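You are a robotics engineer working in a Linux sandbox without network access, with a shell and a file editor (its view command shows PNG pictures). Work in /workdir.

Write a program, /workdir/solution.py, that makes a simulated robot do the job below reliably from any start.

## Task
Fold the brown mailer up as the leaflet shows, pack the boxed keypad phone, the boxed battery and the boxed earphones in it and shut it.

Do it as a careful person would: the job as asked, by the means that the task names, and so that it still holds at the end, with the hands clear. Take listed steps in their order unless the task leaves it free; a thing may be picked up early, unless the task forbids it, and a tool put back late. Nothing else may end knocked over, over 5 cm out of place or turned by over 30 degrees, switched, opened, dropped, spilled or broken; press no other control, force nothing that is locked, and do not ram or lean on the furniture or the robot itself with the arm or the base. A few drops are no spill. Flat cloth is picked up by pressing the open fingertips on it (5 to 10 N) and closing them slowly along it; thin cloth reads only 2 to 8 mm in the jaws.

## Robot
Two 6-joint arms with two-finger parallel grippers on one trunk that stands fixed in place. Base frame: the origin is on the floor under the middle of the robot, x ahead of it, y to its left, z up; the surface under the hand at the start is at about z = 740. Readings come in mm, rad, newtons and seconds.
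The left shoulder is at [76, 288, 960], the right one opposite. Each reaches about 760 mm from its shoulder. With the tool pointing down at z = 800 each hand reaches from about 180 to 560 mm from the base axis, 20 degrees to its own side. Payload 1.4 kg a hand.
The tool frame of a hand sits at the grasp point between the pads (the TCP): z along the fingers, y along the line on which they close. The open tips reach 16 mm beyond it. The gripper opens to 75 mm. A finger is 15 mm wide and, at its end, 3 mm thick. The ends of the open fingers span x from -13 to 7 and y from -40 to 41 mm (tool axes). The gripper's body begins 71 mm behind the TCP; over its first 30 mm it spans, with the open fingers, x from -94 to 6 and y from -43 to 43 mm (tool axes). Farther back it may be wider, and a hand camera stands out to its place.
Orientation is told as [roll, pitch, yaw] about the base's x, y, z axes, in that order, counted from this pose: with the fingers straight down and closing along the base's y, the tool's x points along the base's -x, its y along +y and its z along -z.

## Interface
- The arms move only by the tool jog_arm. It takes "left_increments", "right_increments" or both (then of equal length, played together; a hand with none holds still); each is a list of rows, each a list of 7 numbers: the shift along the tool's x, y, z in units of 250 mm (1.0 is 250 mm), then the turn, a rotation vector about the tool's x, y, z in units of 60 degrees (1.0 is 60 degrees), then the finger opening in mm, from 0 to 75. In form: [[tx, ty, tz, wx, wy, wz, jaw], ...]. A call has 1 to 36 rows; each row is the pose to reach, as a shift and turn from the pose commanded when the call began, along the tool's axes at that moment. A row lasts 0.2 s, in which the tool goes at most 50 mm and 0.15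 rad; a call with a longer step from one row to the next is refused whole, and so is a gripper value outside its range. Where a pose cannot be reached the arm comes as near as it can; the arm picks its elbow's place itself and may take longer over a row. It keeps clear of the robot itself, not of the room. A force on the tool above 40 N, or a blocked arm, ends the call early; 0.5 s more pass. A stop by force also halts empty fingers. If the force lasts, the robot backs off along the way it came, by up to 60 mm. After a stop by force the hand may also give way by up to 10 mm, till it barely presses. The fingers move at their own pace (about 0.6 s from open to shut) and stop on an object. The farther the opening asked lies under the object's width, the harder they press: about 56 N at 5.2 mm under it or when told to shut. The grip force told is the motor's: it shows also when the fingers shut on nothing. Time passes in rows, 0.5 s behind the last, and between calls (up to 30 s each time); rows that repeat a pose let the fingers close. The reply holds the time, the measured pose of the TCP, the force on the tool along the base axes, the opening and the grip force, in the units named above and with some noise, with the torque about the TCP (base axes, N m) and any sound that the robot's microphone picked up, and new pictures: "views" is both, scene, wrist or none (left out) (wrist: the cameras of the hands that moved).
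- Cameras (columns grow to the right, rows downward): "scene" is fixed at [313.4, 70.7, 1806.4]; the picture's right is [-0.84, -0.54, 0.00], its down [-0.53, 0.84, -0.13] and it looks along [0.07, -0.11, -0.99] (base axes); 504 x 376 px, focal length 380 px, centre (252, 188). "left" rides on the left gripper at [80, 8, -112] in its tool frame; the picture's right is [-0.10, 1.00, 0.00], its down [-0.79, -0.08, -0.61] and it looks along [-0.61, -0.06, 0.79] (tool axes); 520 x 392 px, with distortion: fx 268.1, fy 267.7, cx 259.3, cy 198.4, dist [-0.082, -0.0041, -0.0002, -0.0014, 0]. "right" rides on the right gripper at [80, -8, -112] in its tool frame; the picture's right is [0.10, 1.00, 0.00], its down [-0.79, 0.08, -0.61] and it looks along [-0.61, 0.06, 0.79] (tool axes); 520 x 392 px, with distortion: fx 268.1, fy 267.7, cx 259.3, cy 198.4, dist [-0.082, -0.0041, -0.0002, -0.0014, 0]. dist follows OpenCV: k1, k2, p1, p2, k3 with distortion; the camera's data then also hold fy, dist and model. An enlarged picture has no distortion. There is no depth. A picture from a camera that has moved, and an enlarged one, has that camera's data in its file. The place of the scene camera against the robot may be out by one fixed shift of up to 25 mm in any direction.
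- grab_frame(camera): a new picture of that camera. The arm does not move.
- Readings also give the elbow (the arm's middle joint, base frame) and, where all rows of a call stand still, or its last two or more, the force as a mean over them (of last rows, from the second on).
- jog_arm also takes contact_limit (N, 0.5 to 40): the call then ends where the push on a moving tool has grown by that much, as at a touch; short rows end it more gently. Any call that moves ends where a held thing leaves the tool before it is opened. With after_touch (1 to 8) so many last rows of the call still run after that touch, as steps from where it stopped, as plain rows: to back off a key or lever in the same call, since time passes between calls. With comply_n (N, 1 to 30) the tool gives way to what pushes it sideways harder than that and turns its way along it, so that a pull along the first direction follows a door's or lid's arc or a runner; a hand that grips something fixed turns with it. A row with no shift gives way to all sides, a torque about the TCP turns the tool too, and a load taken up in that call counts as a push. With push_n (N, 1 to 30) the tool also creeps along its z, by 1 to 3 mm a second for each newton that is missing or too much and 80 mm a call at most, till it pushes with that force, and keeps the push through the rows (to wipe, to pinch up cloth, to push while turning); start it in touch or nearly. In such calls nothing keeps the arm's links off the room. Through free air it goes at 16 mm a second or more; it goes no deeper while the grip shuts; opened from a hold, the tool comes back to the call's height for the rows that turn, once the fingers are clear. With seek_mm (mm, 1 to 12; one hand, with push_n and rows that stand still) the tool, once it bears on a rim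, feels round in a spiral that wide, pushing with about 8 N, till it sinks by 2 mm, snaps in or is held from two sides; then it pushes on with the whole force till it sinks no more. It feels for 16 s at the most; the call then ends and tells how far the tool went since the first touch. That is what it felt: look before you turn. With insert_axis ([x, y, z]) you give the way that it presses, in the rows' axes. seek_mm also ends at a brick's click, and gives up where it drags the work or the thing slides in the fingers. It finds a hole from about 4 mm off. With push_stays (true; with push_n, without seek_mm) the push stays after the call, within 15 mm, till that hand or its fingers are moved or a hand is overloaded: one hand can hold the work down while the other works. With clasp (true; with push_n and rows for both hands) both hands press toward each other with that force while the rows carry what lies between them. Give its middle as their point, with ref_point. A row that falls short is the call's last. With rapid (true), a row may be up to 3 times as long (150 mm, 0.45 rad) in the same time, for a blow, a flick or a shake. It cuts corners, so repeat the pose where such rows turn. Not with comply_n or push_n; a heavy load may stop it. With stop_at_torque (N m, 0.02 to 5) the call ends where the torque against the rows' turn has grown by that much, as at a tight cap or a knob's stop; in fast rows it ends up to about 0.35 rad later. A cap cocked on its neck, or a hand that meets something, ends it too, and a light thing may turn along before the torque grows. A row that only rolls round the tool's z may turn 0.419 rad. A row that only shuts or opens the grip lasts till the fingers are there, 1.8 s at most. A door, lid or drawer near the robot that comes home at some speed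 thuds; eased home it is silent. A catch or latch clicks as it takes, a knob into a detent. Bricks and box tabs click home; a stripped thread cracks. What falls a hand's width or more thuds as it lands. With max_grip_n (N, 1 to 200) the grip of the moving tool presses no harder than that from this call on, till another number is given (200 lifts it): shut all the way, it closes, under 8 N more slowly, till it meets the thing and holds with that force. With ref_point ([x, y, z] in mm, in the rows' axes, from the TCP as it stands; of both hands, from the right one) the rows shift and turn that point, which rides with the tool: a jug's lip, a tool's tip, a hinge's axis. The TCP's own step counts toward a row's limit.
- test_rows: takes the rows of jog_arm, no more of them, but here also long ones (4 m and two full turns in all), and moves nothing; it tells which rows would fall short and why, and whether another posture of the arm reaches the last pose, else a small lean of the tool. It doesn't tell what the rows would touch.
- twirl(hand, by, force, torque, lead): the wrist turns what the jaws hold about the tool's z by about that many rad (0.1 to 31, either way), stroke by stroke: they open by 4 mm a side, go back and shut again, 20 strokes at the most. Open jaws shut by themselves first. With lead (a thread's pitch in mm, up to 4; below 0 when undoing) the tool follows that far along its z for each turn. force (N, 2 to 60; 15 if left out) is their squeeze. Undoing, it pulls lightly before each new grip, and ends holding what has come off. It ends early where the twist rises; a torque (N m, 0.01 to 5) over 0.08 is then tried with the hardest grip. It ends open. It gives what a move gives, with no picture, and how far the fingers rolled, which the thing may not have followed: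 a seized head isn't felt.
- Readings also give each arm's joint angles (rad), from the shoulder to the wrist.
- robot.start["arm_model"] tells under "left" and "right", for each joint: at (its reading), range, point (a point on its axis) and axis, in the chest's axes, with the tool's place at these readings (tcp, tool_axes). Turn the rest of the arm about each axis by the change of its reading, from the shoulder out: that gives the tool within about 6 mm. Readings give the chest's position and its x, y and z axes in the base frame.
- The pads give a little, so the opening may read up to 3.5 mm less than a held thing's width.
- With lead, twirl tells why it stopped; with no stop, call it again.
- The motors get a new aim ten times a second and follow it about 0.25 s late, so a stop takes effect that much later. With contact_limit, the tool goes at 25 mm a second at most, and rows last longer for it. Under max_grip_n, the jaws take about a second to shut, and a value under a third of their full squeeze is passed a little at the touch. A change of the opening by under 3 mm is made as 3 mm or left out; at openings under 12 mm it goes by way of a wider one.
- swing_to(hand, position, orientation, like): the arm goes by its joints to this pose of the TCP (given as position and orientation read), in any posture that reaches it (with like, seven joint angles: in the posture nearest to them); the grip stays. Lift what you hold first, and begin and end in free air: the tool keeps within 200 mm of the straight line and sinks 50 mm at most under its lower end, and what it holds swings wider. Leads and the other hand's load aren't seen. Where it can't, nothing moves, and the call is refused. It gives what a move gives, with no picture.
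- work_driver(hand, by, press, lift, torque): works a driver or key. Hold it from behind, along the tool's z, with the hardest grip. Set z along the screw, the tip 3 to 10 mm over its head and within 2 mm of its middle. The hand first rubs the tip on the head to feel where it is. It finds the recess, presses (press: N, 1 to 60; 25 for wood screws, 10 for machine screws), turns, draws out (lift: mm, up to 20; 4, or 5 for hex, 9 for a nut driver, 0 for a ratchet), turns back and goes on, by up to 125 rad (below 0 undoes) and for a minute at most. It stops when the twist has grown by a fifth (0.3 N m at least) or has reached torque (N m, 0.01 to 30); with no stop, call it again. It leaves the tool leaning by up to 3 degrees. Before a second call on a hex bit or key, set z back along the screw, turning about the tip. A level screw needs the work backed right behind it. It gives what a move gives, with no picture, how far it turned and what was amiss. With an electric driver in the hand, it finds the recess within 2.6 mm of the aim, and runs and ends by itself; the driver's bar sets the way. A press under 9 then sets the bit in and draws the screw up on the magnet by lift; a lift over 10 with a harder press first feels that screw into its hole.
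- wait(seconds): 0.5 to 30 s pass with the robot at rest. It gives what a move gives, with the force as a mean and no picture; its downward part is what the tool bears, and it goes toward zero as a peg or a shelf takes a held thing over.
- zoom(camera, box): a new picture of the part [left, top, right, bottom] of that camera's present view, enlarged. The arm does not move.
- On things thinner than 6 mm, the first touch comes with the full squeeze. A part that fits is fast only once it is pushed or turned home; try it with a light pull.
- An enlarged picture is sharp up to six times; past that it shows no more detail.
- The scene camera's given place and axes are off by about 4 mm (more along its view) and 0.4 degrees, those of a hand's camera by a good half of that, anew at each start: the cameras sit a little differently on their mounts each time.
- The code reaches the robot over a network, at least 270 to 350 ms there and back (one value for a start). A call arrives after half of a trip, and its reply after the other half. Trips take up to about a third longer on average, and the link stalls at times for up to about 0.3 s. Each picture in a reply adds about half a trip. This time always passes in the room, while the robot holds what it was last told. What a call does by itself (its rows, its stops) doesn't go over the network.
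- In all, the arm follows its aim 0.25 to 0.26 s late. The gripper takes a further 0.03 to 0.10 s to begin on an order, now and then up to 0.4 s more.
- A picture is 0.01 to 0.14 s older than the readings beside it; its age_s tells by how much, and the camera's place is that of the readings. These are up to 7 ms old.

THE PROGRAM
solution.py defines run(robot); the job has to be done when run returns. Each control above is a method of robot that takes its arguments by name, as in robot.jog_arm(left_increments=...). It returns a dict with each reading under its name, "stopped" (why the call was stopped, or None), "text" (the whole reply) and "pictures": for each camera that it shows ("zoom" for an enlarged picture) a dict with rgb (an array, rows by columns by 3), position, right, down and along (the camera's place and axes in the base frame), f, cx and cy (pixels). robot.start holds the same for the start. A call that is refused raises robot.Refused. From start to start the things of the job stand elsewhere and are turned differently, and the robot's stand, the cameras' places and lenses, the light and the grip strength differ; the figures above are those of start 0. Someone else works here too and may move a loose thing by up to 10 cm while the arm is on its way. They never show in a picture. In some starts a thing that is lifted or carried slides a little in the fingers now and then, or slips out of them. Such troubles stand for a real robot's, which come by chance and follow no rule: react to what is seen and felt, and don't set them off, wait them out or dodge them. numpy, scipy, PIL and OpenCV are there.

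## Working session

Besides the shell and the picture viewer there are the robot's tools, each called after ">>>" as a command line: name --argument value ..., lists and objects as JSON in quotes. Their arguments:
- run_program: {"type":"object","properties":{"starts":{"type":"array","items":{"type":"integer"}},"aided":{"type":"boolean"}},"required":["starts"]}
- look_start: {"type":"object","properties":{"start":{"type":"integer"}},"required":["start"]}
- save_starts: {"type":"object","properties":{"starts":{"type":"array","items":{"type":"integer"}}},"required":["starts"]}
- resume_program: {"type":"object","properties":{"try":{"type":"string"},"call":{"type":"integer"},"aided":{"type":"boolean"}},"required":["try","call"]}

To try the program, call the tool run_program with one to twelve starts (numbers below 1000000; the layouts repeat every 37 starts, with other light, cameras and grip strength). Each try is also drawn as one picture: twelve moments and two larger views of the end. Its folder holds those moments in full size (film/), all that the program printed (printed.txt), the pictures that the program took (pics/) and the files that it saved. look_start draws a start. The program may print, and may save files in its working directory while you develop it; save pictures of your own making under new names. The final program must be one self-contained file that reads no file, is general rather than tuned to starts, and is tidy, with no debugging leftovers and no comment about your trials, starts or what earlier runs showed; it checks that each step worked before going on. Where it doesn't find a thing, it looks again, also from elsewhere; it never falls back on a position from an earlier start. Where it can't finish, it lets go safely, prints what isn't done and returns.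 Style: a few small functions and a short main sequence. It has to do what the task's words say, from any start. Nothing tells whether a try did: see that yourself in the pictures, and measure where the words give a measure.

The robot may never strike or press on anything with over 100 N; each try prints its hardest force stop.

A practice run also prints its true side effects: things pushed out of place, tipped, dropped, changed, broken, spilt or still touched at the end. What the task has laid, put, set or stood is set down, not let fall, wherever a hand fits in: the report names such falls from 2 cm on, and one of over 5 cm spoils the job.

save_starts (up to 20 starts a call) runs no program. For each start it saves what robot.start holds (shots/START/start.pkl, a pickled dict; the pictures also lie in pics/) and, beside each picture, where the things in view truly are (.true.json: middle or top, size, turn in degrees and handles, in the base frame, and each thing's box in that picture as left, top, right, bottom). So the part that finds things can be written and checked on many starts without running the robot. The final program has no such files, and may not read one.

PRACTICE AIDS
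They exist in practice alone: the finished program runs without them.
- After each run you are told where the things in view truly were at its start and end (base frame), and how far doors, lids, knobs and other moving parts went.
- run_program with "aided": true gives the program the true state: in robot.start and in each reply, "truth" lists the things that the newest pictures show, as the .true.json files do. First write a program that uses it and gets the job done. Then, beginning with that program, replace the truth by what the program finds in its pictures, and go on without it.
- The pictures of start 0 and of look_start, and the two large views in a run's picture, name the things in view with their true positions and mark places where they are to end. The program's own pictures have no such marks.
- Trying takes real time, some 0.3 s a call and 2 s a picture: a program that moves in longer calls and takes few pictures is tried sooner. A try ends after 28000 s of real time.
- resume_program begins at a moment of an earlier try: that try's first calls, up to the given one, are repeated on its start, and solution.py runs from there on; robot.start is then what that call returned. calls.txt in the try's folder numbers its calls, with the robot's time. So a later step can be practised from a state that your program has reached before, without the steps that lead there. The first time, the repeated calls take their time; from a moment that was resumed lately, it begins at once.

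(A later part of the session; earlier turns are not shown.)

```bash
cd /workdir; ls; wc -l src/*.py; cat mk; cat dev/final.py; diff -r src dev/src_071
```

```text
__pycache__
dev
dry
mk
pics
runs
shots
solution.py
src
start0
   85 src/a_kin.py
  160 src/b_arm.py
   72 src/c_box.py
  370 src/d_see.py
  200 src/e_job.py
  266 src/f_fold.py
  152 src/g_sides.py
  233 src/h_goods.py
  105 src/i_lid.py
   70 src/j_main.py
 1713 total
#!/bin/bash
# ./mk x1 : build solution.py from an experiment
cd /workdir; cat src/*.py dev/harness.py dev/$1.py dev/runner.py > solution.py; python -m py_compile solution.py
import glob,re,sys
s=''.join(open(f).read() for f in sorted(glob.glob('/workdir/src/*.py')))
s=re.sub(r'\n *if [^\n]*: note\([^\n]*','',s)
s=re.sub(r'; note\([^\n]*','',s)
s=re.sub(r'\n *note\([^\n]*','',s)
s=re.sub(r'    def force\(self\):.*?\n\n(?=    def)','',s,flags=re.S)
assert not re.search(r'\b(note|fmt|why|say)\(',s)
open(sys.argv[1] if len(sys.argv)>1 else '/workdir/solution.py','w').write(s)
diff -r src/d_see.py dev/src_071/d_see.py
40,41c40,41
<         red, green, blue = np.moveaxis(self.rgb, -1, 0)
<         self.warmth, self.green, self.brown = np.log(red / blue), np.log(green / np.sqrt(red * blue)), red - 0.85 * blue
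---
>         red, blue = self.rgb[..., 0], self.rgb[..., 2]
>         self.warmth, self.brown = np.log(red / blue), red - 0.85 * blue
74c74,75
<         tints = [self.warmth, self.green, np.log(self.rgb).mean(-1)]
---
>         red, green, blue = np.moveaxis(np.log(self.rgb), -1, 0)
>         tints = [red - blue, green - (red + blue) / 2, (red + green + blue) / 3]
84c85
<         """How many `ways` (a pixel each) from each point the card ends and the table or the dark begins, else nan."""
---
>         """How many `ways` (a pixel each) from each point the card ends and the table begins, else nan."""
90c91
<         drop[~((inside > 0.25) & (drop > np.where(inside - beyond > 0.42, 0.4, 0.62) * brown[:, 2:-14]))] = 0
---
>         drop[~((inside > 0.25) & (inside - beyond > 0.42) & (drop > 0.4 * brown[:, 2:-14]))] = 0
138,142c139,140
<     card = covered(box, view) & (view.warmth > 0.25)
<     warmer = view.warmth - np.median(np.r_[0.45, view.warmth[card]])
<     greener = view.green - np.median(np.r_[0.05, view.green[card]])
<     return np.minimum(np.interp(warmer, [-0.55, -0.3, -0.16, -0.07, 0.15, 0.25], [-1, -0.1, -0.2, 1, 1, -0.5]),
<                       np.interp(abs(greener), [0.045, 0.07], [1, -0.25]))
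---
>     card = np.median(np.r_[0.45, view.warmth[covered(box, view) & (view.warmth > 0.25)]])
>     return np.interp(view.warmth - card, [-0.55, -0.3, -0.16, -0.07, 0.15, 0.25], [-1, -0.1, -0.2, 1, 1, -0.5])
330c328
<             return agreement - 3 * np.minimum(abs(state[angles] - expected), 60).sum()
---
>             return agreement - 3 * np.minimum(abs(state[angles] - expected), 20).sum()
diff -r src/i_lid.py dev/src_071/i_lid.py
7c7
<                (90, 20, -30, -40), (140, 30, -28, -60)]
---
>                (90, 20, -30, -40), (142, 30, -28, -60)]
53c53
<     lower it, and push the lid down with the rear fingertip. The other hand stands behind the box as a stop."""
---
>     lower it, and press the lid home with the rear fingertip. The other hand stands behind the box as a stop."""
71,76c71,79
<     job.move({LEFT: shifted(job, LEFT, cage(lid, tuck, slack=14), (0, 100, 50), (0, 0, 25), (0, 0, 6))}, 25); note('over', LEFT)
<     if not job.follow({LEFT: [cage(lid, 95, 2, 0, 6), cage(lid, 108, 3, 0.5)]}, [LEFT], step=12, most=7):
<         raise Failed("the fingers do not get round the tuck flap")
<     for angle in (10, 25, 40, 52, 62, 74):
<         if angle > lid:
<             job.follow({LEFT: [cage(angle, 113, 2.8, 2.5)]}, [LEFT], step=12, most=7); note('%d' % angle, LEFT, RIGHT)
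---
>     if lid < 64:
>         job.move({LEFT: shifted(job, LEFT, cage(lid, tuck, slack=14), (0, 100, 50), (0, 0, 25), (0, 0, 6))}, 25); note('over', LEFT)
>         if not job.follow({LEFT: [cage(lid, 95, 2, 0, 6), cage(lid, 108, 3, 0.5)]}, [LEFT], step=12, most=7):
>             raise Failed("the fingers do not get round the tuck flap")
>         for angle in (10, 25, 40, 52, 62, 74):
>             if angle > lid:
>                 job.follow({LEFT: [cage(angle, 113, 2.8, 2.5)]}, [LEFT], step=12, most=7); note('%d' % angle, LEFT, RIGHT)
>     else:
>         job.move({LEFT: shifted(job, LEFT, press(lid, 0), (0, 100, 60), (0, 0, 25))}, 25)
83,95d85
< def press_lid(job):
<     """Press the tucked-in lid home. True if the fingertips come to rest at the height of the shut box."""
<     def finger(lid, down=0):
<         return job.box.folded({BACK: 90, LID: lid}).aim(LEFT, (210, 0, 0), (10, -25), 0, 0, (0, 0, down), on="lid")
<     rest = min(job.box.angle[LID], 88)
<     job.move({LEFT: shifted(job, LEFT, finger(rest), (0, 100, 60), (0, 0, 40), (0, 0, 12))}, 25)
<     job.move({LEFT: [finger(rest, 2)] + [finger(91, 12)] * 5}, 5); note('home', LEFT)
<     height = job.box.local(LEFT, job.arms[LEFT].tip())[2]
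<     job.move({LEFT: [finger(91), finger(80)]}, 3); note('eased', LEFT)
<     job.move({LEFT: shifted(job, LEFT, finger(80), (0, 0, 25), (0, 100, 50))})
<     return abs(height - 64) < 5
< 
< 
97,99d86
<     def lid():
<         job.measure({side: [aside(job, side)] for side in NAME}, {LID: (10, 92), TUCK: (40, 110)}, 200)
<         return job.box.angle[LID]
103c90
<     if job.box.angle[LID] < 64:
---
>     if job.box.angle[LID] < 80:
105c92,93
<     return lid() > 64 and press_lid(job) and lid() > 82
---
>     job.measure({side: [aside(job, side)] for side in NAME}, {LID: (10, 92), TUCK: (40, 110)}, 200)
>     return job.box.angle[LID] > 80
```

```bash
cd /workdir; cat src/a_kin.py src/b_arm.py src/c_box.py
```

```text
"""Fold a flat mailer into a box, pack three boxed goods in it and shut it."""
import re
from dataclasses import dataclass, replace
from itertools import chain, product

import cv2
import numpy as np
from scipy.ndimage import map_coordinates
from scipy.spatial.transform import Rotation

TABLE = 740.0
LEFT, RIGHT = 1, -1
NAME = {LEFT: "left", RIGHT: "right"}
UP = np.array([0.0, 0.0, 1.0])


class Failed(Exception):
    """A step did not work and cannot be put right."""


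def unit(v):
    return np.asarray(v, float) / np.linalg.norm(v)


def rot(vector):
    return Rotation.from_rotvec(vector).as_matrix()


def rotvec(matrix):
    return Rotation.from_matrix(matrix).as_rotvec()


def yaw(degrees):
    return rot(UP * np.radians(degrees))


def sincos(degrees):
    return np.sin(np.radians(degrees)), np.cos(np.radians(degrees))


def axes(aim, lens):
    """Tool axes: fingers along `aim`, the hand's camera on the side of `lens`."""
    z = unit(aim)
    y = unit(np.cross(z, lens))
    return np.c_[np.cross(y, z), y, z]


# ---------------------------------------------------------------- arm kinematics

LOW = np.array([-2.583, -1.536, 0.035, -1.536, 0.035, -2.059])
HIGH = np.array([3.019, 2.059, 3.054, 1.536, 3.107, 2.059])
STIFFNESS = np.array([80, 80, 80, 10, 10, 10]) * 1e3        # N mm per rad


def forward(side, q):
    """Tool place, tool axes, and a point on and the direction of each joint's axis."""
    points = np.array([[60, 300, 919], [80, 300, 960], [80, 300, 1224], [20, 300, 1469],
                       [20, 300, 1543], [20, 300, 1543], [64, 133.7, 1543]]) * [1, side, 1]
    hinges = np.array([[0, 0, -side], [0, 1, 0], [0, 1, 0], [0, 1, 0], [-side, 0, 0], [0, 1, 0.0]])
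    R, p = np.eye(3), np.zeros(3)
    for i, turn in enumerate(rot(hinges * q[:, None])):
        place = R @ points[i] + p
        hinges[i] = R @ hinges[i]
        R = R @ turn
        p, points[i] = place - R @ points[i], place
    return R @ points[6] + p, R @ [[1, 0, 0], [0, 0, -side], [0, side, 0]], points[:6], hinges


def inverse(side, p, R):
    """Joint angles for a tool pose, and how far (rad) they stay from the arm's limits."""
    wrist = p - R @ [44, 0, 166.3] - [60, 300 * side, 960]
    bearing = np.arctan2(wrist[1], wrist[0])
    x, _, z = (rot(-bearing * UP) @ R).T
    pitch = (np.arctan2(z[0], z[2]) + 0.5) % (2 * np.pi) - 0.5
    q5 = np.arccos(np.clip(-side * z[1], -1, 1))
    x = rot([side * q5, 0, 0]) @ rot([0, -pitch, 0]) @ x
    out = np.hypot(*wrist[:2]) - 20 - 74 * np.sin(pitch)
    rise = wrist[2] - 74 * np.cos(pitch)
    stretch = (out ** 2 + rise ** 2 - 264 ** 2 - 252.24 ** 2) / (2 * 264 * 252.24)
    bend = np.arccos(np.clip(stretch, -1, 1))
    q2 = np.arctan2(out, rise) - np.arctan2(252.24 * np.sin(bend), 264 + 252.24 * np.cos(bend))
    q3 = bend + np.arctan2(60, 245)
    q = np.array([-side * bearing, q2, q3, pitch - q2 - q3, q5, np.arctan2(-x[2], x[0])])
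    return q, min(*(q - LOW), *(HIGH - q), 2 * (0.97 - stretch))


# ---------------------------------------------------------------- moving the arms

TIP = (1.0, 0.0, 16.0)                                       # between the fingertips, tool axes
CORNERS = np.array([(80, 0, -121), (-80, 32, -72), (-80, -32, -72), (-44, 0, -166)])     # camera, body and wrist of a hand


@dataclass
class Aim:
    """The tool's point `tip` is at `point` and presses there with `force` and `torque`."""
    point: np.ndarray
    R: np.ndarray
    jaw: float
    tip: tuple = TIP
    force: np.ndarray = (0.0, 0.0, 0.0)
    torque: np.ndarray = (0.0, 0.0, 0.0)

    def place(self, tip):
        return self.point + self.R @ np.subtract(tip, self.tip)

    def toward(self, other, share):
        start = self.place(other.tip)
        return replace(other, point=start + share * (other.point - start),
                       R=rot(share * rotvec(other.R @ self.R.T)) @ self.R,
                       force=self.force + share * np.subtract(other.force, self.force),
                       torque=self.torque + share * np.subtract(other.torque, self.torque))


def from_trunk(points):
    """How far points of the room stay from the robot's stand."""
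    x, y, z = points.T
    return np.linalg.norm(np.maximum([x - 163, abs(y) - 440, z - 875], 0), axis=0)


def within_reach(side, aim):
    """The aim, its fingers tipped away from the shoulder as far as the arm needs to reach it."""
    axis = unit(np.cross(aim.R[:, 2], aim.point - [60, 300 * side, 960]))
    for tilt in np.radians(range(0, 25, 2)):
        tipped = replace(aim, R=rot(tilt * axis) @ aim.R)
        if inverse(side, tipped.place((0, 0, 0)), tipped.R)[1] > 0.07:
            return tipped
    return aim


class Arm:
    """One arm. `error` holds its joints' offsets (6), a shift (3) and its camera's seat (6)."""

    def __init__(self, side, reply):
        self.side, self.name, self.error = side, NAME[side], np.zeros(15)
        self.aim, self.extra = None, np.zeros(3)
        self.read(reply, True)

    def read(self, reply, halted=False):
        R = Rotation.from_euler("xyz", reply[self.name + "_orientation"]).as_matrix() * [-1, 1, -1]
        pose = np.array(reply[self.name + "_position"], float), R
        self.q = inverse(self.side, *pose)[0]
        self.width, self.squeeze = reply[self.name + "_grip_width"], reply[self.name + "_grip_force"]
        if halted:
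            self.command, self.aim = pose, self.here()

    def pose(self):
        p, R, _, _ = forward(self.side, self.q + self.error[:6])
        return p + self.error[6:9], R

    def here(self):
        p, R = self.pose()
        return Aim(p + R @ TIP, R, self.aim.jaw if self.aim else 75)

    def tip(self):
        p, R = self.pose()
        return p + R @ self.aim.tip

    def force(self):
        """What the tip presses with, from how far the soft joints lag their command."""
        p, R, points, hinges = forward(self.side, self.q + self.error[:6])
        weight = 1 / np.array([350, 600, 600, 80, 60, 60])
        levers = np.cross(hinges, p + R @ self.aim.tip - points)
        torque = STIFFNESS * (inverse(self.side, *self.command)[0] - self.q)
        return np.linalg.lstsq(levers * weight[:, None], torque * weight, rcond=None)[0]

    def force_for(self, shift):
        """The force that would shift the tip by this much."""
        p, R, points, hinges = forward(self.side, self.q + self.error[:6])
        levers = np.cross(hinges, p + R @ self.aim.tip - points)
        return np.linalg.solve(levers.T / STIFFNESS @ levers, shift)

    def joints_for(self, aim):
        """The joint command under which the soft arm settles at the aim, tipped as far as it must be to clear the stand."""
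        aim = within_reach(self.side, replace(aim, point=aim.point - self.error[6:9]))
        for _ in range(16):
            q, _ = inverse(self.side, aim.place((0, 0, 0)), aim.R)
            p, R, points, hinges = forward(self.side, q)
            load = np.cross(hinges, p + R @ aim.tip - points) @ aim.force + hinges @ aim.torque
            q = np.clip(q - self.error[:6] + load / STIFFNESS, LOW + 0.01, HIGH - 0.01)
            p, R, _, _ = forward(self.side, q)
            if from_trunk(p + CORNERS @ R.T).min() > 34:
                break
            aim = replace(aim, R=rot(np.radians([0, 1, 0])) @ aim.R)
        return q


def gap(a, b, shift, turn):
    """How many steps of the given sizes lie between two poses."""
    return int(np.ceil(max(np.linalg.norm(a[0] - b[0]) / shift, np.linalg.norm(rotvec(a[1] @ b[1].T)) / turn, 1)))


class Arms:
    def __init__(self, robot):
        self.robot, self.reply, self.clicks = robot, robot.start, 0
        self.arm = {side: Arm(side, robot.start) for side in NAME}

    def __getitem__(self, side):
        return self.arm[side]

    def rows(self, ways, step):
        """Tool pose, jaw width and number of the aim ahead, row by row; the hands reach their n-th aims together."""
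        rows = {side: [(*self[side].command, 0, 0)] for side in ways}
        for n in range(max(map(len, ways.values()))):
            legs = {side: (self[side].aim, way[min(n, len(way) - 1)]) for side, way in ways.items()}
            parts = max(max(gap((a.place(b.tip), a.R), (b.point, b.R), step, 0.125),
                            int(np.ceil(np.linalg.norm(np.subtract(a.force, b.force)) / 2.5))) for a, b in legs.values())
            for share in np.arange(1, parts + 1) / parts:
                ends = {side: forward(side, self[side].joints_for(a.toward(b, share)))[:2] for side, (a, b) in legs.items()}
                count = max(gap(rows[side][-1], ends[side], 48, 0.145) for side in ways)
                for side, (p, R) in ends.items():
                    p0, R0, _, _ = rows[side][-1]
                    rows[side] += [(p0 + (p - p0) * k, rot(rotvec(R @ R0.T) * k) @ R0, legs[side][1].jaw, n)
                                   for k in np.arange(1, count + 1) / count]
            for side in ways:
                self[side].aim = legs[side][1]
        return {side: path[1:] for side, path in rows.items()}

    def move(self, ways, step=40, views="none", carrying=False, **options):
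        """Move the hands through lists of aims, `step` mm a row. False if the move was stopped.
        Card that yields between the fingers is no reason to stop, unless something is being carried."""
        rows = self.rows(ways, step)
        lead = next(iter(rows.values()))
        for first in range(0, len(lead), 36):
            increments = {}
            for side, path in rows.items():
                p0, R0 = self[side].command
                increments[NAME[side] + "_increments"] = [np.r_[R0.T @ (p - p0) / 250, rotvec(R0.T @ R) / np.radians(60), jaw].tolist()
                                                          for p, R, jaw, _ in path[first:first + 36]]
            self.reply = self.robot.jog_arm(views=views if first + 36 >= len(lead) else "none", **increments, **options)
            for side, path in rows.items():
                self[side].command = path[:first + 36][-1][:2]
            stopped, short = self.reply["stopped"], "out of reach" in self.reply["text"]
            self.clicks += str(self.reply.get("heard")).count("click")
            aims = {side: [self[side].aim] for side in NAME}
            for side in NAME:
                self[side].read(self.reply, stopped or short and side in ways)
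            yielded = re.search(r"row (\d+).*left the tool", stopped or "")
            if yielded and not carrying:
                n = lead[min(first + int(yielded[1]), len(lead)) - 1][3]
                holding = {side: way for side, way in aims.items() if side not in ways}
                return ((not holding or self.move(holding, step)) and
                        self.move({side: way[min(n, len(way) - 1):] for side, way in ways.items()}, step, views, **options))
            if stopped or short:
                return False
        return True


# ---------------------------------------------------------------- the mailer
# Its frame: origin under the middle of the floor, x toward the lid, y to the left.
# A panel is (name, side); its points are given as they lie in the flat blank, for the left side.

CARD = 3.0
CREASES = {                                 # name: (parent, a point of the crease, way to the free edge)
    "front": ("floor", (-59, 0), (-1, 0)), "back": ("floor", (59, 0), (1, 0)),
    "lid": ("back", (122.1, 0), (1, 0)), "tuck": ("lid", (236.6, 0), (1, 0)),
    "front ear": ("front", (0, 95), (0, 1)), "back ear": ("back", (0, 95), (0, 1)),
    "outer": ("floor", (0, 98.2), (0, 1)), "rim": ("outer", (0, 161.3), (0, 1)),
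    "inner": ("rim", (0, 168.1), (0, 1)), "wing": ("lid", (0, 87), (0, 1))}
MIDDLE = {                                  # left halves of the outlines
    "floor": [(-59, 98.2), (59, 98.2)],
    "front": [(-111, 0.1), (-114, 8), (-122, 11), (-122, 95), (-59, 95)],
    "back": [(59, 95), (122.1, 95)],
    "lid": [(122.1, 87.8), (236.6, 87.8)],
    "tuck": [(236.6, 82.3), (272, 82.3), (283, 79), (290, 73), (293, 64)]}
SIDED = {
    "front ear": [(-62, 95), (-119.5, 95), (-119, 122.7), (-104, 149.5), (-62, 149.5)],
    "back ear": [(62, 95), (62, 149.5), (104, 149.5), (119, 122.7), (119.5, 95)],
    "outer": [(-60.5, 98.2), (-60.5, 161.3), (60.5, 161.3), (60.5, 98.2)],
    "rim": [(-56.4, 161.3), (-56.4, 168.1), (56.4, 168.1), (56.4, 161.3)],
    "inner": [(-56.2, 168.1), (-53.5, 229), (-43, 229), (-41, 231), (-21, 231), (-19, 229),
              (19, 229), (21, 231), (41, 231), (43, 229), (53.5, 229), (56.2, 168.1)],
    "wing": [(123, 87), (125, 95), (131, 106), (145, 122.3), (158.5, 132.3), (172.6, 140.7), (211, 140.7), (229.7, 87)]}
OUTLINES = {(name, 0): np.array(half + [(x, -y) for x, y in half[::-1]]) for name, half in MIDDLE.items()}
OUTLINES.update({(name, side): np.array(points)[::side] * [1, side] for name, points in SIDED.items() for side in NAME})


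class Mailer:
    """Where the mailer stands and how far (degrees) each crease is folded."""

    def __init__(self, x, y, heading):
        self.place, self.heading = np.array([x, y, TABLE]), heading
        self.angle = {panel: 0.0 for panel in OUTLINES if panel[0] != "floor"}

    def folded(self, angles):
        """The mailer as it would be with some creases at other angles."""
        other = Mailer(*self.place[:2], self.heading)
        other.angle = {**self.angle, **angles}
        return other

    def room(self, points):
        """Where points of the mailer's frame are in the room."""
        return self.place + points @ yaw(self.heading).T

    def frame(self, name, side=0):
        """Turn and shift that take a panel from the flat blank to its place in the mailer's frame."""
        if name == "floor":
            return np.eye(3), np.zeros(3)
        parent, (x, y), (dx, dy) = CREASES[name]
        side *= name in SIDED
        R, p = self.frame(parent, side)
        pivot = np.array([x, y * side, CARD / 2])
        turn = rot(np.radians(self.angle[name, side]) * np.array([dy * side, -dx, 0.0]))
        return R @ turn, p + R @ (pivot - turn @ pivot)

    def aim(self, side, point, lean=(0, 0), twist=0, jaw=0, force=(0, 0, 0), tip=TIP, on="floor", roll=0):
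        """An aim for a hand, told as for the left one. Point and force ride on the panel `on`;
        the hand is twisted about the upright, its fingers lean toward x and y, and it rolls about y (degrees)."""
        mirror, world = np.array([1, side, 1]), yaw(self.heading)
        R, p = self.frame(on, side)
        tool = rot(np.radians([0, roll, 0])) @ rot(np.radians([lean[1] * side, -lean[0], 0])) @ yaw(twist * side) * [-1, 1, -1]
        return Aim(self.place + world @ (R @ (point * mirror) + p), world @ tool, jaw,
                   tuple(tip * mirror), world @ R @ (force * mirror))

    def local(self, side, point, on="floor"):
        """A point of the room in the terms of `aim`."""
        R, p = self.frame(on, side)
        return R.T @ (yaw(-self.heading) @ (point - self.place) - p) * [1, side, 1]
```

```bash
cd /workdir; cat src/d_see.py
```

```text
# ---------------------------------------------------------------- seeing

PANELS = list(OUTLINES)
FOLDS = PANELS[1:]
PATTERN = np.full((600, 600), -1, np.int8)                   # the flat blank, 1 px a mm: which panel is where
for number, outline in enumerate(OUTLINES.values()):
    cv2.fillPoly(PATTERN, [np.int32((outline + 300) * 16)], number, shift=4)


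def border(outline, step=4):
    """Points along the sides of an outline, and the way out of it at each."""
    area = cv2.contourArea(np.float32(outline), True)
    points, ways = [], []
    for a, b in zip(outline, np.roll(outline, -1, 0)):
        along = unit(b - a)
        for s in np.arange(2.5, np.linalg.norm(b - a) - 2, step):
            points.append([*(a + s * along), CARD / 2])
            ways.append(np.sign(area) * np.array([along[1], -along[0], 0]))
    return np.array(points), np.array(ways)


BORDERS = [border(outline) for outline in OUTLINES.values()]
OUTLINE = np.concatenate([points for points, _ in BORDERS])


class View:
    """A picture. R and p are its camera's axes and place as now believed."""

    def __init__(self, picture, arm=None):
        self.lens, self.arm = picture, arm
        self.R, self.p = np.c_[picture["right"], picture["down"], picture["along"]], np.array(picture["position"])
        self.told = self.R, self.p
        if arm:
            self.q = arm.q
            p, R, _, _ = forward(arm.side, arm.q)
            self.told = R.T @ self.R, R.T @ (self.p - p)
        self.rgb = cv2.GaussianBlur(np.float32(picture["rgb"]), (0, 0), 0.8) + 4
        red, green, blue = np.moveaxis(self.rgb, -1, 0)
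        self.warmth, self.green, self.brown = np.log(red / blue), np.log(green / np.sqrt(red * blue)), red - 0.85 * blue

    def pose(self, error):
        """The camera's axes and place, given the errors of its mount."""
        R, p = self.told
        R, p = rot(error[-3:]) @ R, p + error[-6:-3]
        if self.arm:
            place, tool, _, _ = forward(self.arm.side, self.q + error[:6])
            R, p = tool @ R, tool @ p + place + error[6:9]
        return R, p

    def project(self, points):
        """Rows and columns at which points of the room show."""
        lens = self.lens
        x, y, z = np.moveaxis((points - self.p) @ self.R, -1, 0)
        x, y = x / np.maximum(z, 1e-3), y / np.maximum(z, 1e-3)
        k1, k2, p1, p2, _ = lens.get("dist", np.zeros(5))
        r = np.minimum(x * x + y * y, 2.5)
        gain = 1 + k1 * r + k2 * r * r
        column = (x * gain + 2 * p1 * x * y + p2 * (r + 2 * x * x)) * lens["f"] + lens["cx"] - 0.5
        row = (y * gain + 2 * p2 * x * y + p1 * (r + 2 * y * y)) * lens.get("fy", lens["f"]) + lens["cy"] - 0.5
        return row, column

    def ground(self, pixels, height):
        """Where the lines of sight through these pixels (column, row) come down to a height over the table."""
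        lens = self.lens
        inner = np.array([[lens["f"], 0, lens["cx"] - 0.5], [0, lens.get("fy", lens["f"]), lens["cy"] - 0.5], [0, 0, 1]])
        flat = cv2.undistortPoints(np.float32(pixels), inner, np.float32(lens.get("dist", np.zeros(5))))[:, 0]
        rays = np.c_[flat, np.ones(len(flat))] @ self.R.T
        return np.float32(self.p[:2] + rays[:, :2] * (TABLE + height - self.p[2]) / np.minimum(rays[:, 2:], -0.05))

    def tints(self):
        """How much warmer, greener and lighter than the table top each pixel is."""
        tints = [self.warmth, self.green, np.log(self.rgb).mean(-1)]
        seen = np.array([self.sample(tint, GRID[70:230:2, 100:350:2]).ravel() for tint in tints]).T
        seen = seen[seen[:, 2] > np.nanpercentile(seen[:, 2], 90) - 0.9]
        table = np.median(seen[seen[:, 0] < np.percentile(seen[:, 0], 5) + 0.13], 0)
        return [tint - value for tint, value in zip(tints, table)]

    def sample(self, image, points):
        return map_coordinates(image, self.project(points), order=1, cval=np.nan)

    def edges(self, points, ways, reach):
        """How many `ways` (a pixel each) from each point the card ends and the table or the dark begins, else nan."""
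        steps = np.arange(-reach - 4, reach + 4.1, 0.5)
        line = points[:, None] + steps[:, None] * ways[:, None]
        brown, warmth = self.sample(self.brown, line), self.sample(self.warmth, line)
        drop = brown[:, 4:-12] - brown[:, 12:-4]
        inside, beyond = warmth[:, 2:-14], np.minimum(warmth[:, 16:], warmth[:, 12:-4])
        drop[~((inside > 0.25) & (drop > np.where(inside - beyond > 0.42, 0.4, 0.62) * brown[:, 2:-14]))] = 0
        best = np.argmax(drop * (1 - 0.3 * abs(steps[8:-8]) / reach), 1)
        near = best[:, None] + np.arange(3, 14)
        slope = np.maximum(np.take_along_axis(brown, near - 1, 1) - np.take_along_axis(brown, near + 1, 1), 0) ** 2
        found = (slope * steps[near]).sum(1) / (slope.sum(1) + 1e-9)
        return np.where(drop.max(1) > 8, found, np.nan)


def silhouette(box, view):
    """Points of the room where the mailer should end in a view, a pixel's way outward there, and their panels."""
    world = yaw(box.heading)
    frames = [(world @ R, world @ p + box.place) for R, p in (box.frame(*panel) for panel in PANELS)]
    parts = []
    for number, ((R, p), (flat, out)) in enumerate(zip(frames, BORDERS)):
        points, out = flat @ R.T + p, out @ R.T
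        facing = (view.p - points[0]) @ R[:, 2]
        points = points + np.sign(facing) * R[:, 2] * CARD / 2
        rays = points - view.p
        far = np.linalg.norm(rays, axis=1, keepdims=True)
        ways = np.cross(np.cross(out, R[:, 2]), rays)
        ways *= np.sign((ways * out).sum(1, keepdims=True)) * far / np.linalg.norm(ways, axis=1, keepdims=True) / view.lens["f"]
        keep = abs(facing) > 0.12 * far[:, 0]
        parts.append((points[keep], ways[keep], np.full(keep.sum(), number)))
    points, ways, owners = map(np.concatenate, zip(*parts))
    size = np.linalg.norm(ways, axis=1, keepdims=True)
    free = np.ones(len(points), bool)
    for number, (R, p) in enumerate(frames):
        eye = R.T @ (view.p - p)
        for margin in (3.5, 7):
            rays = (points + ways * np.maximum(margin / size, margin) - view.p) @ R
            depth = (CARD / 2 - eye[2]) / (rays[:, 2] + 1e-9)
            x, y = np.clip(eye[:2] + depth[:, None] * rays[:, :2] + 300.5, 0, 599).astype(int).T
            free &= (PATTERN[y, x] != number) | (depth < 0) | (owners == number)
    return points[free], ways[free], owners[free]


def covered(box, view):
    """The pixels of a view that the mailer would cover."""
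    mask = np.zeros(view.brown.shape, np.uint8)
    for panel, (flat, _) in zip(PANELS, BORDERS):
        R, p = box.frame(*panel)
        rows, columns = view.project(box.room(flat[::2] @ R.T + p))
        cv2.fillPoly(mask, [np.int32(np.clip(np.c_[columns, rows], -2000, 2000))], 1)
    return mask > 0


def likeness(box, view):
    """For each pixel, from -1 to 1, how much it looks like the card that shows where the mailer is believed to be."""
    card = covered(box, view) & (view.warmth > 0.25)
    warmer = view.warmth - np.median(np.r_[0.45, view.warmth[card]])
    greener = view.green - np.median(np.r_[0.05, view.green[card]])
    return np.minimum(np.interp(warmer, [-0.55, -0.3, -0.16, -0.07, 0.15, 0.25], [-1, -0.1, -0.2, 1, 1, -0.5]),
                      np.interp(abs(greener), [0.045, 0.07], [1, -0.25]))


GRID = np.stack(np.meshgrid(np.arange(-100, 1100, 4.0), np.arange(-900, 900, 4.0), [TABLE], indexing="ij"), -1)[:, :, 0]


def find_blank(view):
    """Place and heading at which a flat blank stands out best from the table in a view."""
    warmth = np.float32(np.clip(np.nan_to_num(view.sample(view.warmth, GRID)), -0.3, 0.7))
    around = np.stack(np.meshgrid(*[np.arange(-80, 81) * 4.0] * 2, [0], indexing="ij"), -1)[:, :, 0]
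    best = (-np.inf,)
    for heading in range(-180, 180, 3):
        x, y, _ = np.moveaxis(np.clip(around @ yaw(heading) + 300.5, 0, 599).astype(int), -1, 0)
        card = np.uint8(PATTERN[y, x] >= 0)
        inner, outer = card - cv2.erode(card, np.ones((15, 15))), cv2.dilate(card, np.ones((11, 11))) - card
        kernel = card / card.sum() + inner / inner.sum() - 2.0 * outer / outer.sum()
        score = cv2.filter2D(warmth, -1, np.float32(kernel))[60:220, 100:350]
        i, j = np.unravel_index(score.argmax(), score.shape)
        best = max(best, (score[i, j], *GRID[i + 60, j + 100, :2], heading))
    return best[1:]


CELLS = GRID[::2, ::2]


def match(image, headings, stamp, allowed=True):
    """Heading and place at which a stamp, a function of x and y, fits an image of the CELLS best."""
    around = np.stack(np.meshgrid(*[np.arange(-78, 79) * 8.0] * 2, [0], indexing="ij"), -1)[:, :, 0]
    best = (-np.inf,)
    for heading in headings:
        kernel = np.float32(stamp(*np.moveaxis(around @ yaw(heading), -1, 0)[:2]))
        score = np.where(allowed, cv2.filter2D(np.float32(image), -1, kernel, borderType=cv2.BORDER_CONSTANT), -np.inf)
        best = max(best, (score.max(), heading, score.argmax()))
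    return best[1], CELLS.reshape(-1, 3)[best[2]]


def papery(warm, green, light):
    return (warm > 0.12) & (warm < 0.55) & (light + 2 * warm > 0.45) & (light > -0.1)


class Table:
    """The table top and the foot of the leaflet on its far half: rectangles of known size, laid over a view."""
    HALF = np.array([375, 500])

    def __init__(self, view):
        def foot(x, y):
            return np.where((abs(x - 20) < 20) & (abs(y) < 210), 1, -1 * ((abs(x + 5) < 25) & (abs(y) < 240)))
        warm, green, light = (view.sample(tint, CELLS) for tint in view.tints())
        bare = (warm < 0.15) & (light > -0.7)
        self.heading, self.middle = match(bare - 0.1 * (warm >= 0.15), range(-90, 90),
                                          lambda x, y: (abs(x) < self.HALF[0]) & (abs(y) < self.HALF[1]))
        far_half = (abs((CELLS - self.middle) @ yaw(self.heading) - [130, 0, 0]) < [130, 290, 1]).all(-1)
        self.leaflet = match(1.0 * papery(warm, green, light) - bare * (warm < 0.12),
                             self.heading + np.arange(-30, 31, 2), foot, far_half)

    def margins(self, points):
        """How far points lie from the long edges and from the ends."""
        return self.HALF - abs((points - self.middle) @ yaw(self.heading))[..., :2]

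    def from_leaflet(self, points):
        heading, place = self.leaflet
        return (abs((points - place) @ yaw(heading) - [96, 0, 0])[..., :2] - [96, 210]).max(-1)

    def inside(self, points):
        """How far points lie from the nearest edge and from the leaflet; below zero beyond them."""
        return np.minimum(self.margins(points).min(-1), self.from_leaflet(points))

    def site(self, x, heading=0, room=440, skew=28):
        """A place for the mailer x mm ahead of the robot, moved off the nearer end and onto the table as far as need be.
        On a table that stands askew it is also shifted and turned from the end, to leave an arm the room it needs."""
        place, (inward, along, _) = np.array([x, np.clip(0.4 * self.middle[1], -10, 20), TABLE]), yaw(self.heading).T
        lack, way = max(75 + skew * inward[1] ** 2 - self.margins(place)[0], 0), inward * [1, 2.5, 0]
        place += lack * way / (way @ inward)
        cramped = max(room - self.margins(place)[1], 0) * along[0]
        return Mailer(*(place - 0.45 * cramped * along)[:2], heading + 0.24 * cramped)


@dataclass
class Good:
    """A boxed good, the test of its colour, and where it was last seen."""
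    name: str
    size: tuple
    coloured: callable
    place: np.ndarray = None
    heading: float = 0.0

    def spot(self, view, table, height=0, slack=14):
        """Look for the good in a view, lying at a height over the table. True if a patch has its colour and size."""
        mask, found = np.uint8(self.coloured(*view.tints())), []
        joined = [cv2.morphologyEx(mask, cv2.MORPH_CLOSE, np.ones((size, size))) for size in (5, 15, 45)]
        for contour in chain(*(cv2.findContours(patches, cv2.RETR_EXTERNAL, cv2.CHAIN_APPROX_SIMPLE)[0] for patches in joined)):
            hull = cv2.convexHull(contour)
            if cv2.contourArea(hull) < 100:
                continue
            foot, top = (cv2.convexHull(view.ground(hull, height + up)) for up in (0, self.size[2]))
            area, shared = cv2.intersectConvexConvex(foot, top)
            if area > 500:
                (x, y), sides, heading = cv2.minAreaRect(shared)
                misfit = abs(np.sort(sides)[::-1] - self.size[:2]).max() + 40 * (1 - area / np.prod(sides))
                if table.inside(np.array([x, y, 0])) > -10:
                    found.append((misfit, x, y, heading + 90 * (sides[0] < sides[1])))
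        misfit, x, y, heading = min(found, default=(np.inf, 0, 0, 0))
        if misfit < slack:
            self.place, self.heading = np.array([x, y, TABLE + height]), heading
        return misfit < slack


def goods():
    return [Good("phone", (124, 54, 19), papery),
            Good("battery", (68, 44, 16), lambda warm, green, light: warm + 0.35 * np.minimum(light + 0.3, 0) > 0.92),
            Good("earphones", (72, 46, 17), lambda warm, green, light: (green < -0.17) & (warm < 0.4))]


def carries(fold, panel):
    """Whether a panel moves when a crease is folded."""
    while panel[0] != "floor" and panel != fold:
        parent = CREASES[panel[0]][0]
        panel = parent, panel[1] * (parent in SIDED)
    return panel == fold


CARRIES = np.array([[carries(fold, panel) for fold in FOLDS] for panel in PANELS])
POSE, ANGLES, JITTER = np.arange(3), 3 + np.arange(len(FOLDS)), np.arange(-6, 0)
MOUNT = {"left": ANGLES[-1] + 1 + np.arange(15), "right": ANGLES[-1] + 16 + np.arange(15), "scene": np.arange(-12, -6)}
ARM_SPREAD = [0.03, 0.02, 0.02, 0.07, 0.04, 0.04, 8, 8, 4, 2, 2, 2, 0.006, 0.006, 0.006]


class Sight:
    """One filter for all that pictures tell: the mailer's place and creases, and the errors of arms and cameras."""

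    def __init__(self, arms, box):
        self.arms, self.box = arms, box
        spread = np.r_[25, 25, 3, np.zeros(len(FOLDS)), ARM_SPREAD, ARM_SPREAD, 15, 15, 15, 0.008, 0.008, 0.008, np.zeros(6)]
        self.state, self.doubt = np.zeros(len(spread)), np.diag(spread ** 2)

    def unsettle(self, index, spread):
        """Forget what was known of these parts of the state."""
        self.doubt[index, :] = self.doubt[:, index] = 0
        self.doubt[index, index] = np.square(spread)

    def gather(self):
        box = self.box
        return np.r_[box.place[:2], box.heading, [box.angle[fold] for fold in FOLDS], self.state[ANGLES[-1] + 1:-6], np.zeros(6)]

    def adopt(self, state, view=None):
        self.state = state
        self.box.place[:2], self.box.heading = state[:2], state[2]
        self.box.angle.update(zip(FOLDS, state[ANGLES]))
        for arm in self.arms.arm.values():
            arm.error = state[MOUNT[arm.name]]
        if view:
            R, p = view.pose(state[self.mount(view)])
            view.R, view.p = rot(state[-3:]) @ R, p + state[-6:-3]

    def mount(self, view):
        return MOUNT[view.arm.name if view.arm else "scene"]

    def slopes(self, view, points, ways, owners):
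        """How many pixels each edge point moves outward as each part of the state grows."""
        box, normal = self.box, ways / (ways ** 2).sum(1, keepdims=True)
        J = np.zeros((len(points), len(self.state)))
        J[:, :2], J[:, 2] = normal[:, :2], np.cross(points - box.place, normal)[:, 2] * np.pi / 180
        for n, (name, side) in enumerate(FOLDS):
            (R, p), (_, (x, y), (dx, dy)) = box.frame(name, side), CREASES[name]
            pivot = box.place + yaw(box.heading) @ (R @ [x, y * side, CARD / 2] + p)
            axis = yaw(box.heading) @ R @ [dy * side, -dx, 0]
            J[:, ANGLES[n]] = CARRIES[owners, n] * (np.cross(points - pivot, normal) @ axis) * np.pi / 180
        J[:, JITTER] = -np.c_[normal, np.cross(points - view.p, normal)]
        error = self.state[self.mount(view)]
        R0, p0 = view.pose(error)
        for index, nudge in zip(self.mount(view), np.eye(len(error)) * 1e-4):
            R, p = view.pose(error + nudge)
            J[:, index] = J[:, JITTER] @ np.r_[p - p0, rotvec(R @ R0.T)] / 1e-4
        return J

    def search(self, views, folds, strides=(12, 12, 6, 6, 3)):
        """Learn from views after the mailer may have shifted and these creases may stand anywhere in their ranges."""
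        self.unsettle(POSE, [15, 15, 6])
        angles = ANGLES[[FOLDS.index(fold) for fold in folds]]
        self.unsettle(angles, 8)
        state, expected, doubt = self.gather(), self.gather()[angles], self.doubt.copy()
        for view in views:
            self.adopt(state, view)
        cards = [likeness(self.box, view) for view in views]

        def score(state):
            self.adopt(state)
            agreement = sum(card[covered(self.box, view)].sum() for card, view in zip(cards, views))
            return agreement - 3 * np.minimum(abs(state[angles] - expected), 60).sum()
        moves = np.eye(len(state))
        for size in strides:
            for index, (low, high) in zip(angles, folds.values()):
                state = max((state + (angle - state[index]) * moves[index] for angle in np.arange(low, high + 1, 3.0)), key=score)
            for move in moves[POSE] * [[size], [size], [min(size / 2, 8)]]:
                state = max((state + steps * move for steps in (0, -1, 1, -2, 2)), key=score)
        self.adopt(state)
        for reach in (14, 6):
            self.doubt = doubt.copy()
            self.state[ANGLES[-1] + 1:] = state[ANGLES[-1] + 1:]
            seen = sum(self.fit(view, reach) for view in views)
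        return seen

    def fit(self, view, widest=45):
        """Learn from a view. Gives how many edge points agree with the mailer as it is then believed."""
        self.unsettle(JITTER, np.repeat([0.6, 0.003], 3))
        prior = self.gather()
        self.adopt(prior, view)
        reach, doubt = None, self.doubt
        for _ in range(12):
            points, ways, owners = silhouette(self.box, view)
            J = self.slopes(view, points, ways, owners)
            if reach is None:
                reach = min(2.5 * np.sqrt(np.percentile(((J @ doubt) * J).sum(1), 80)), widest)
            reach = max(int(reach), 3)
            miss = view.edges(points, ways, reach)
            J, miss = J[np.isfinite(miss)], miss[np.isfinite(miss)]
            target, left = miss + J @ (self.state - prior), miss
            for _ in range(4):
                scale = max(reach / 5, 0.8)
                weight = 1 / (1 + (left / scale) ** 2) ** 2 / scale ** 2
                doubt = np.linalg.solve(np.eye(len(prior)) + self.doubt @ (J.T * weight) @ J, self.doubt)
                change = doubt @ J.T @ (weight * target)
                left = target - J @ change
            self.adopt(prior + change, view)
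            if reach == 3 and np.linalg.norm(left - miss) <= 0.15 * np.sqrt(len(miss)):
                break
            reach *= 0.7
        self.doubt = (doubt + doubt.T) / 2
        return int((abs(left) < 1).sum())
```

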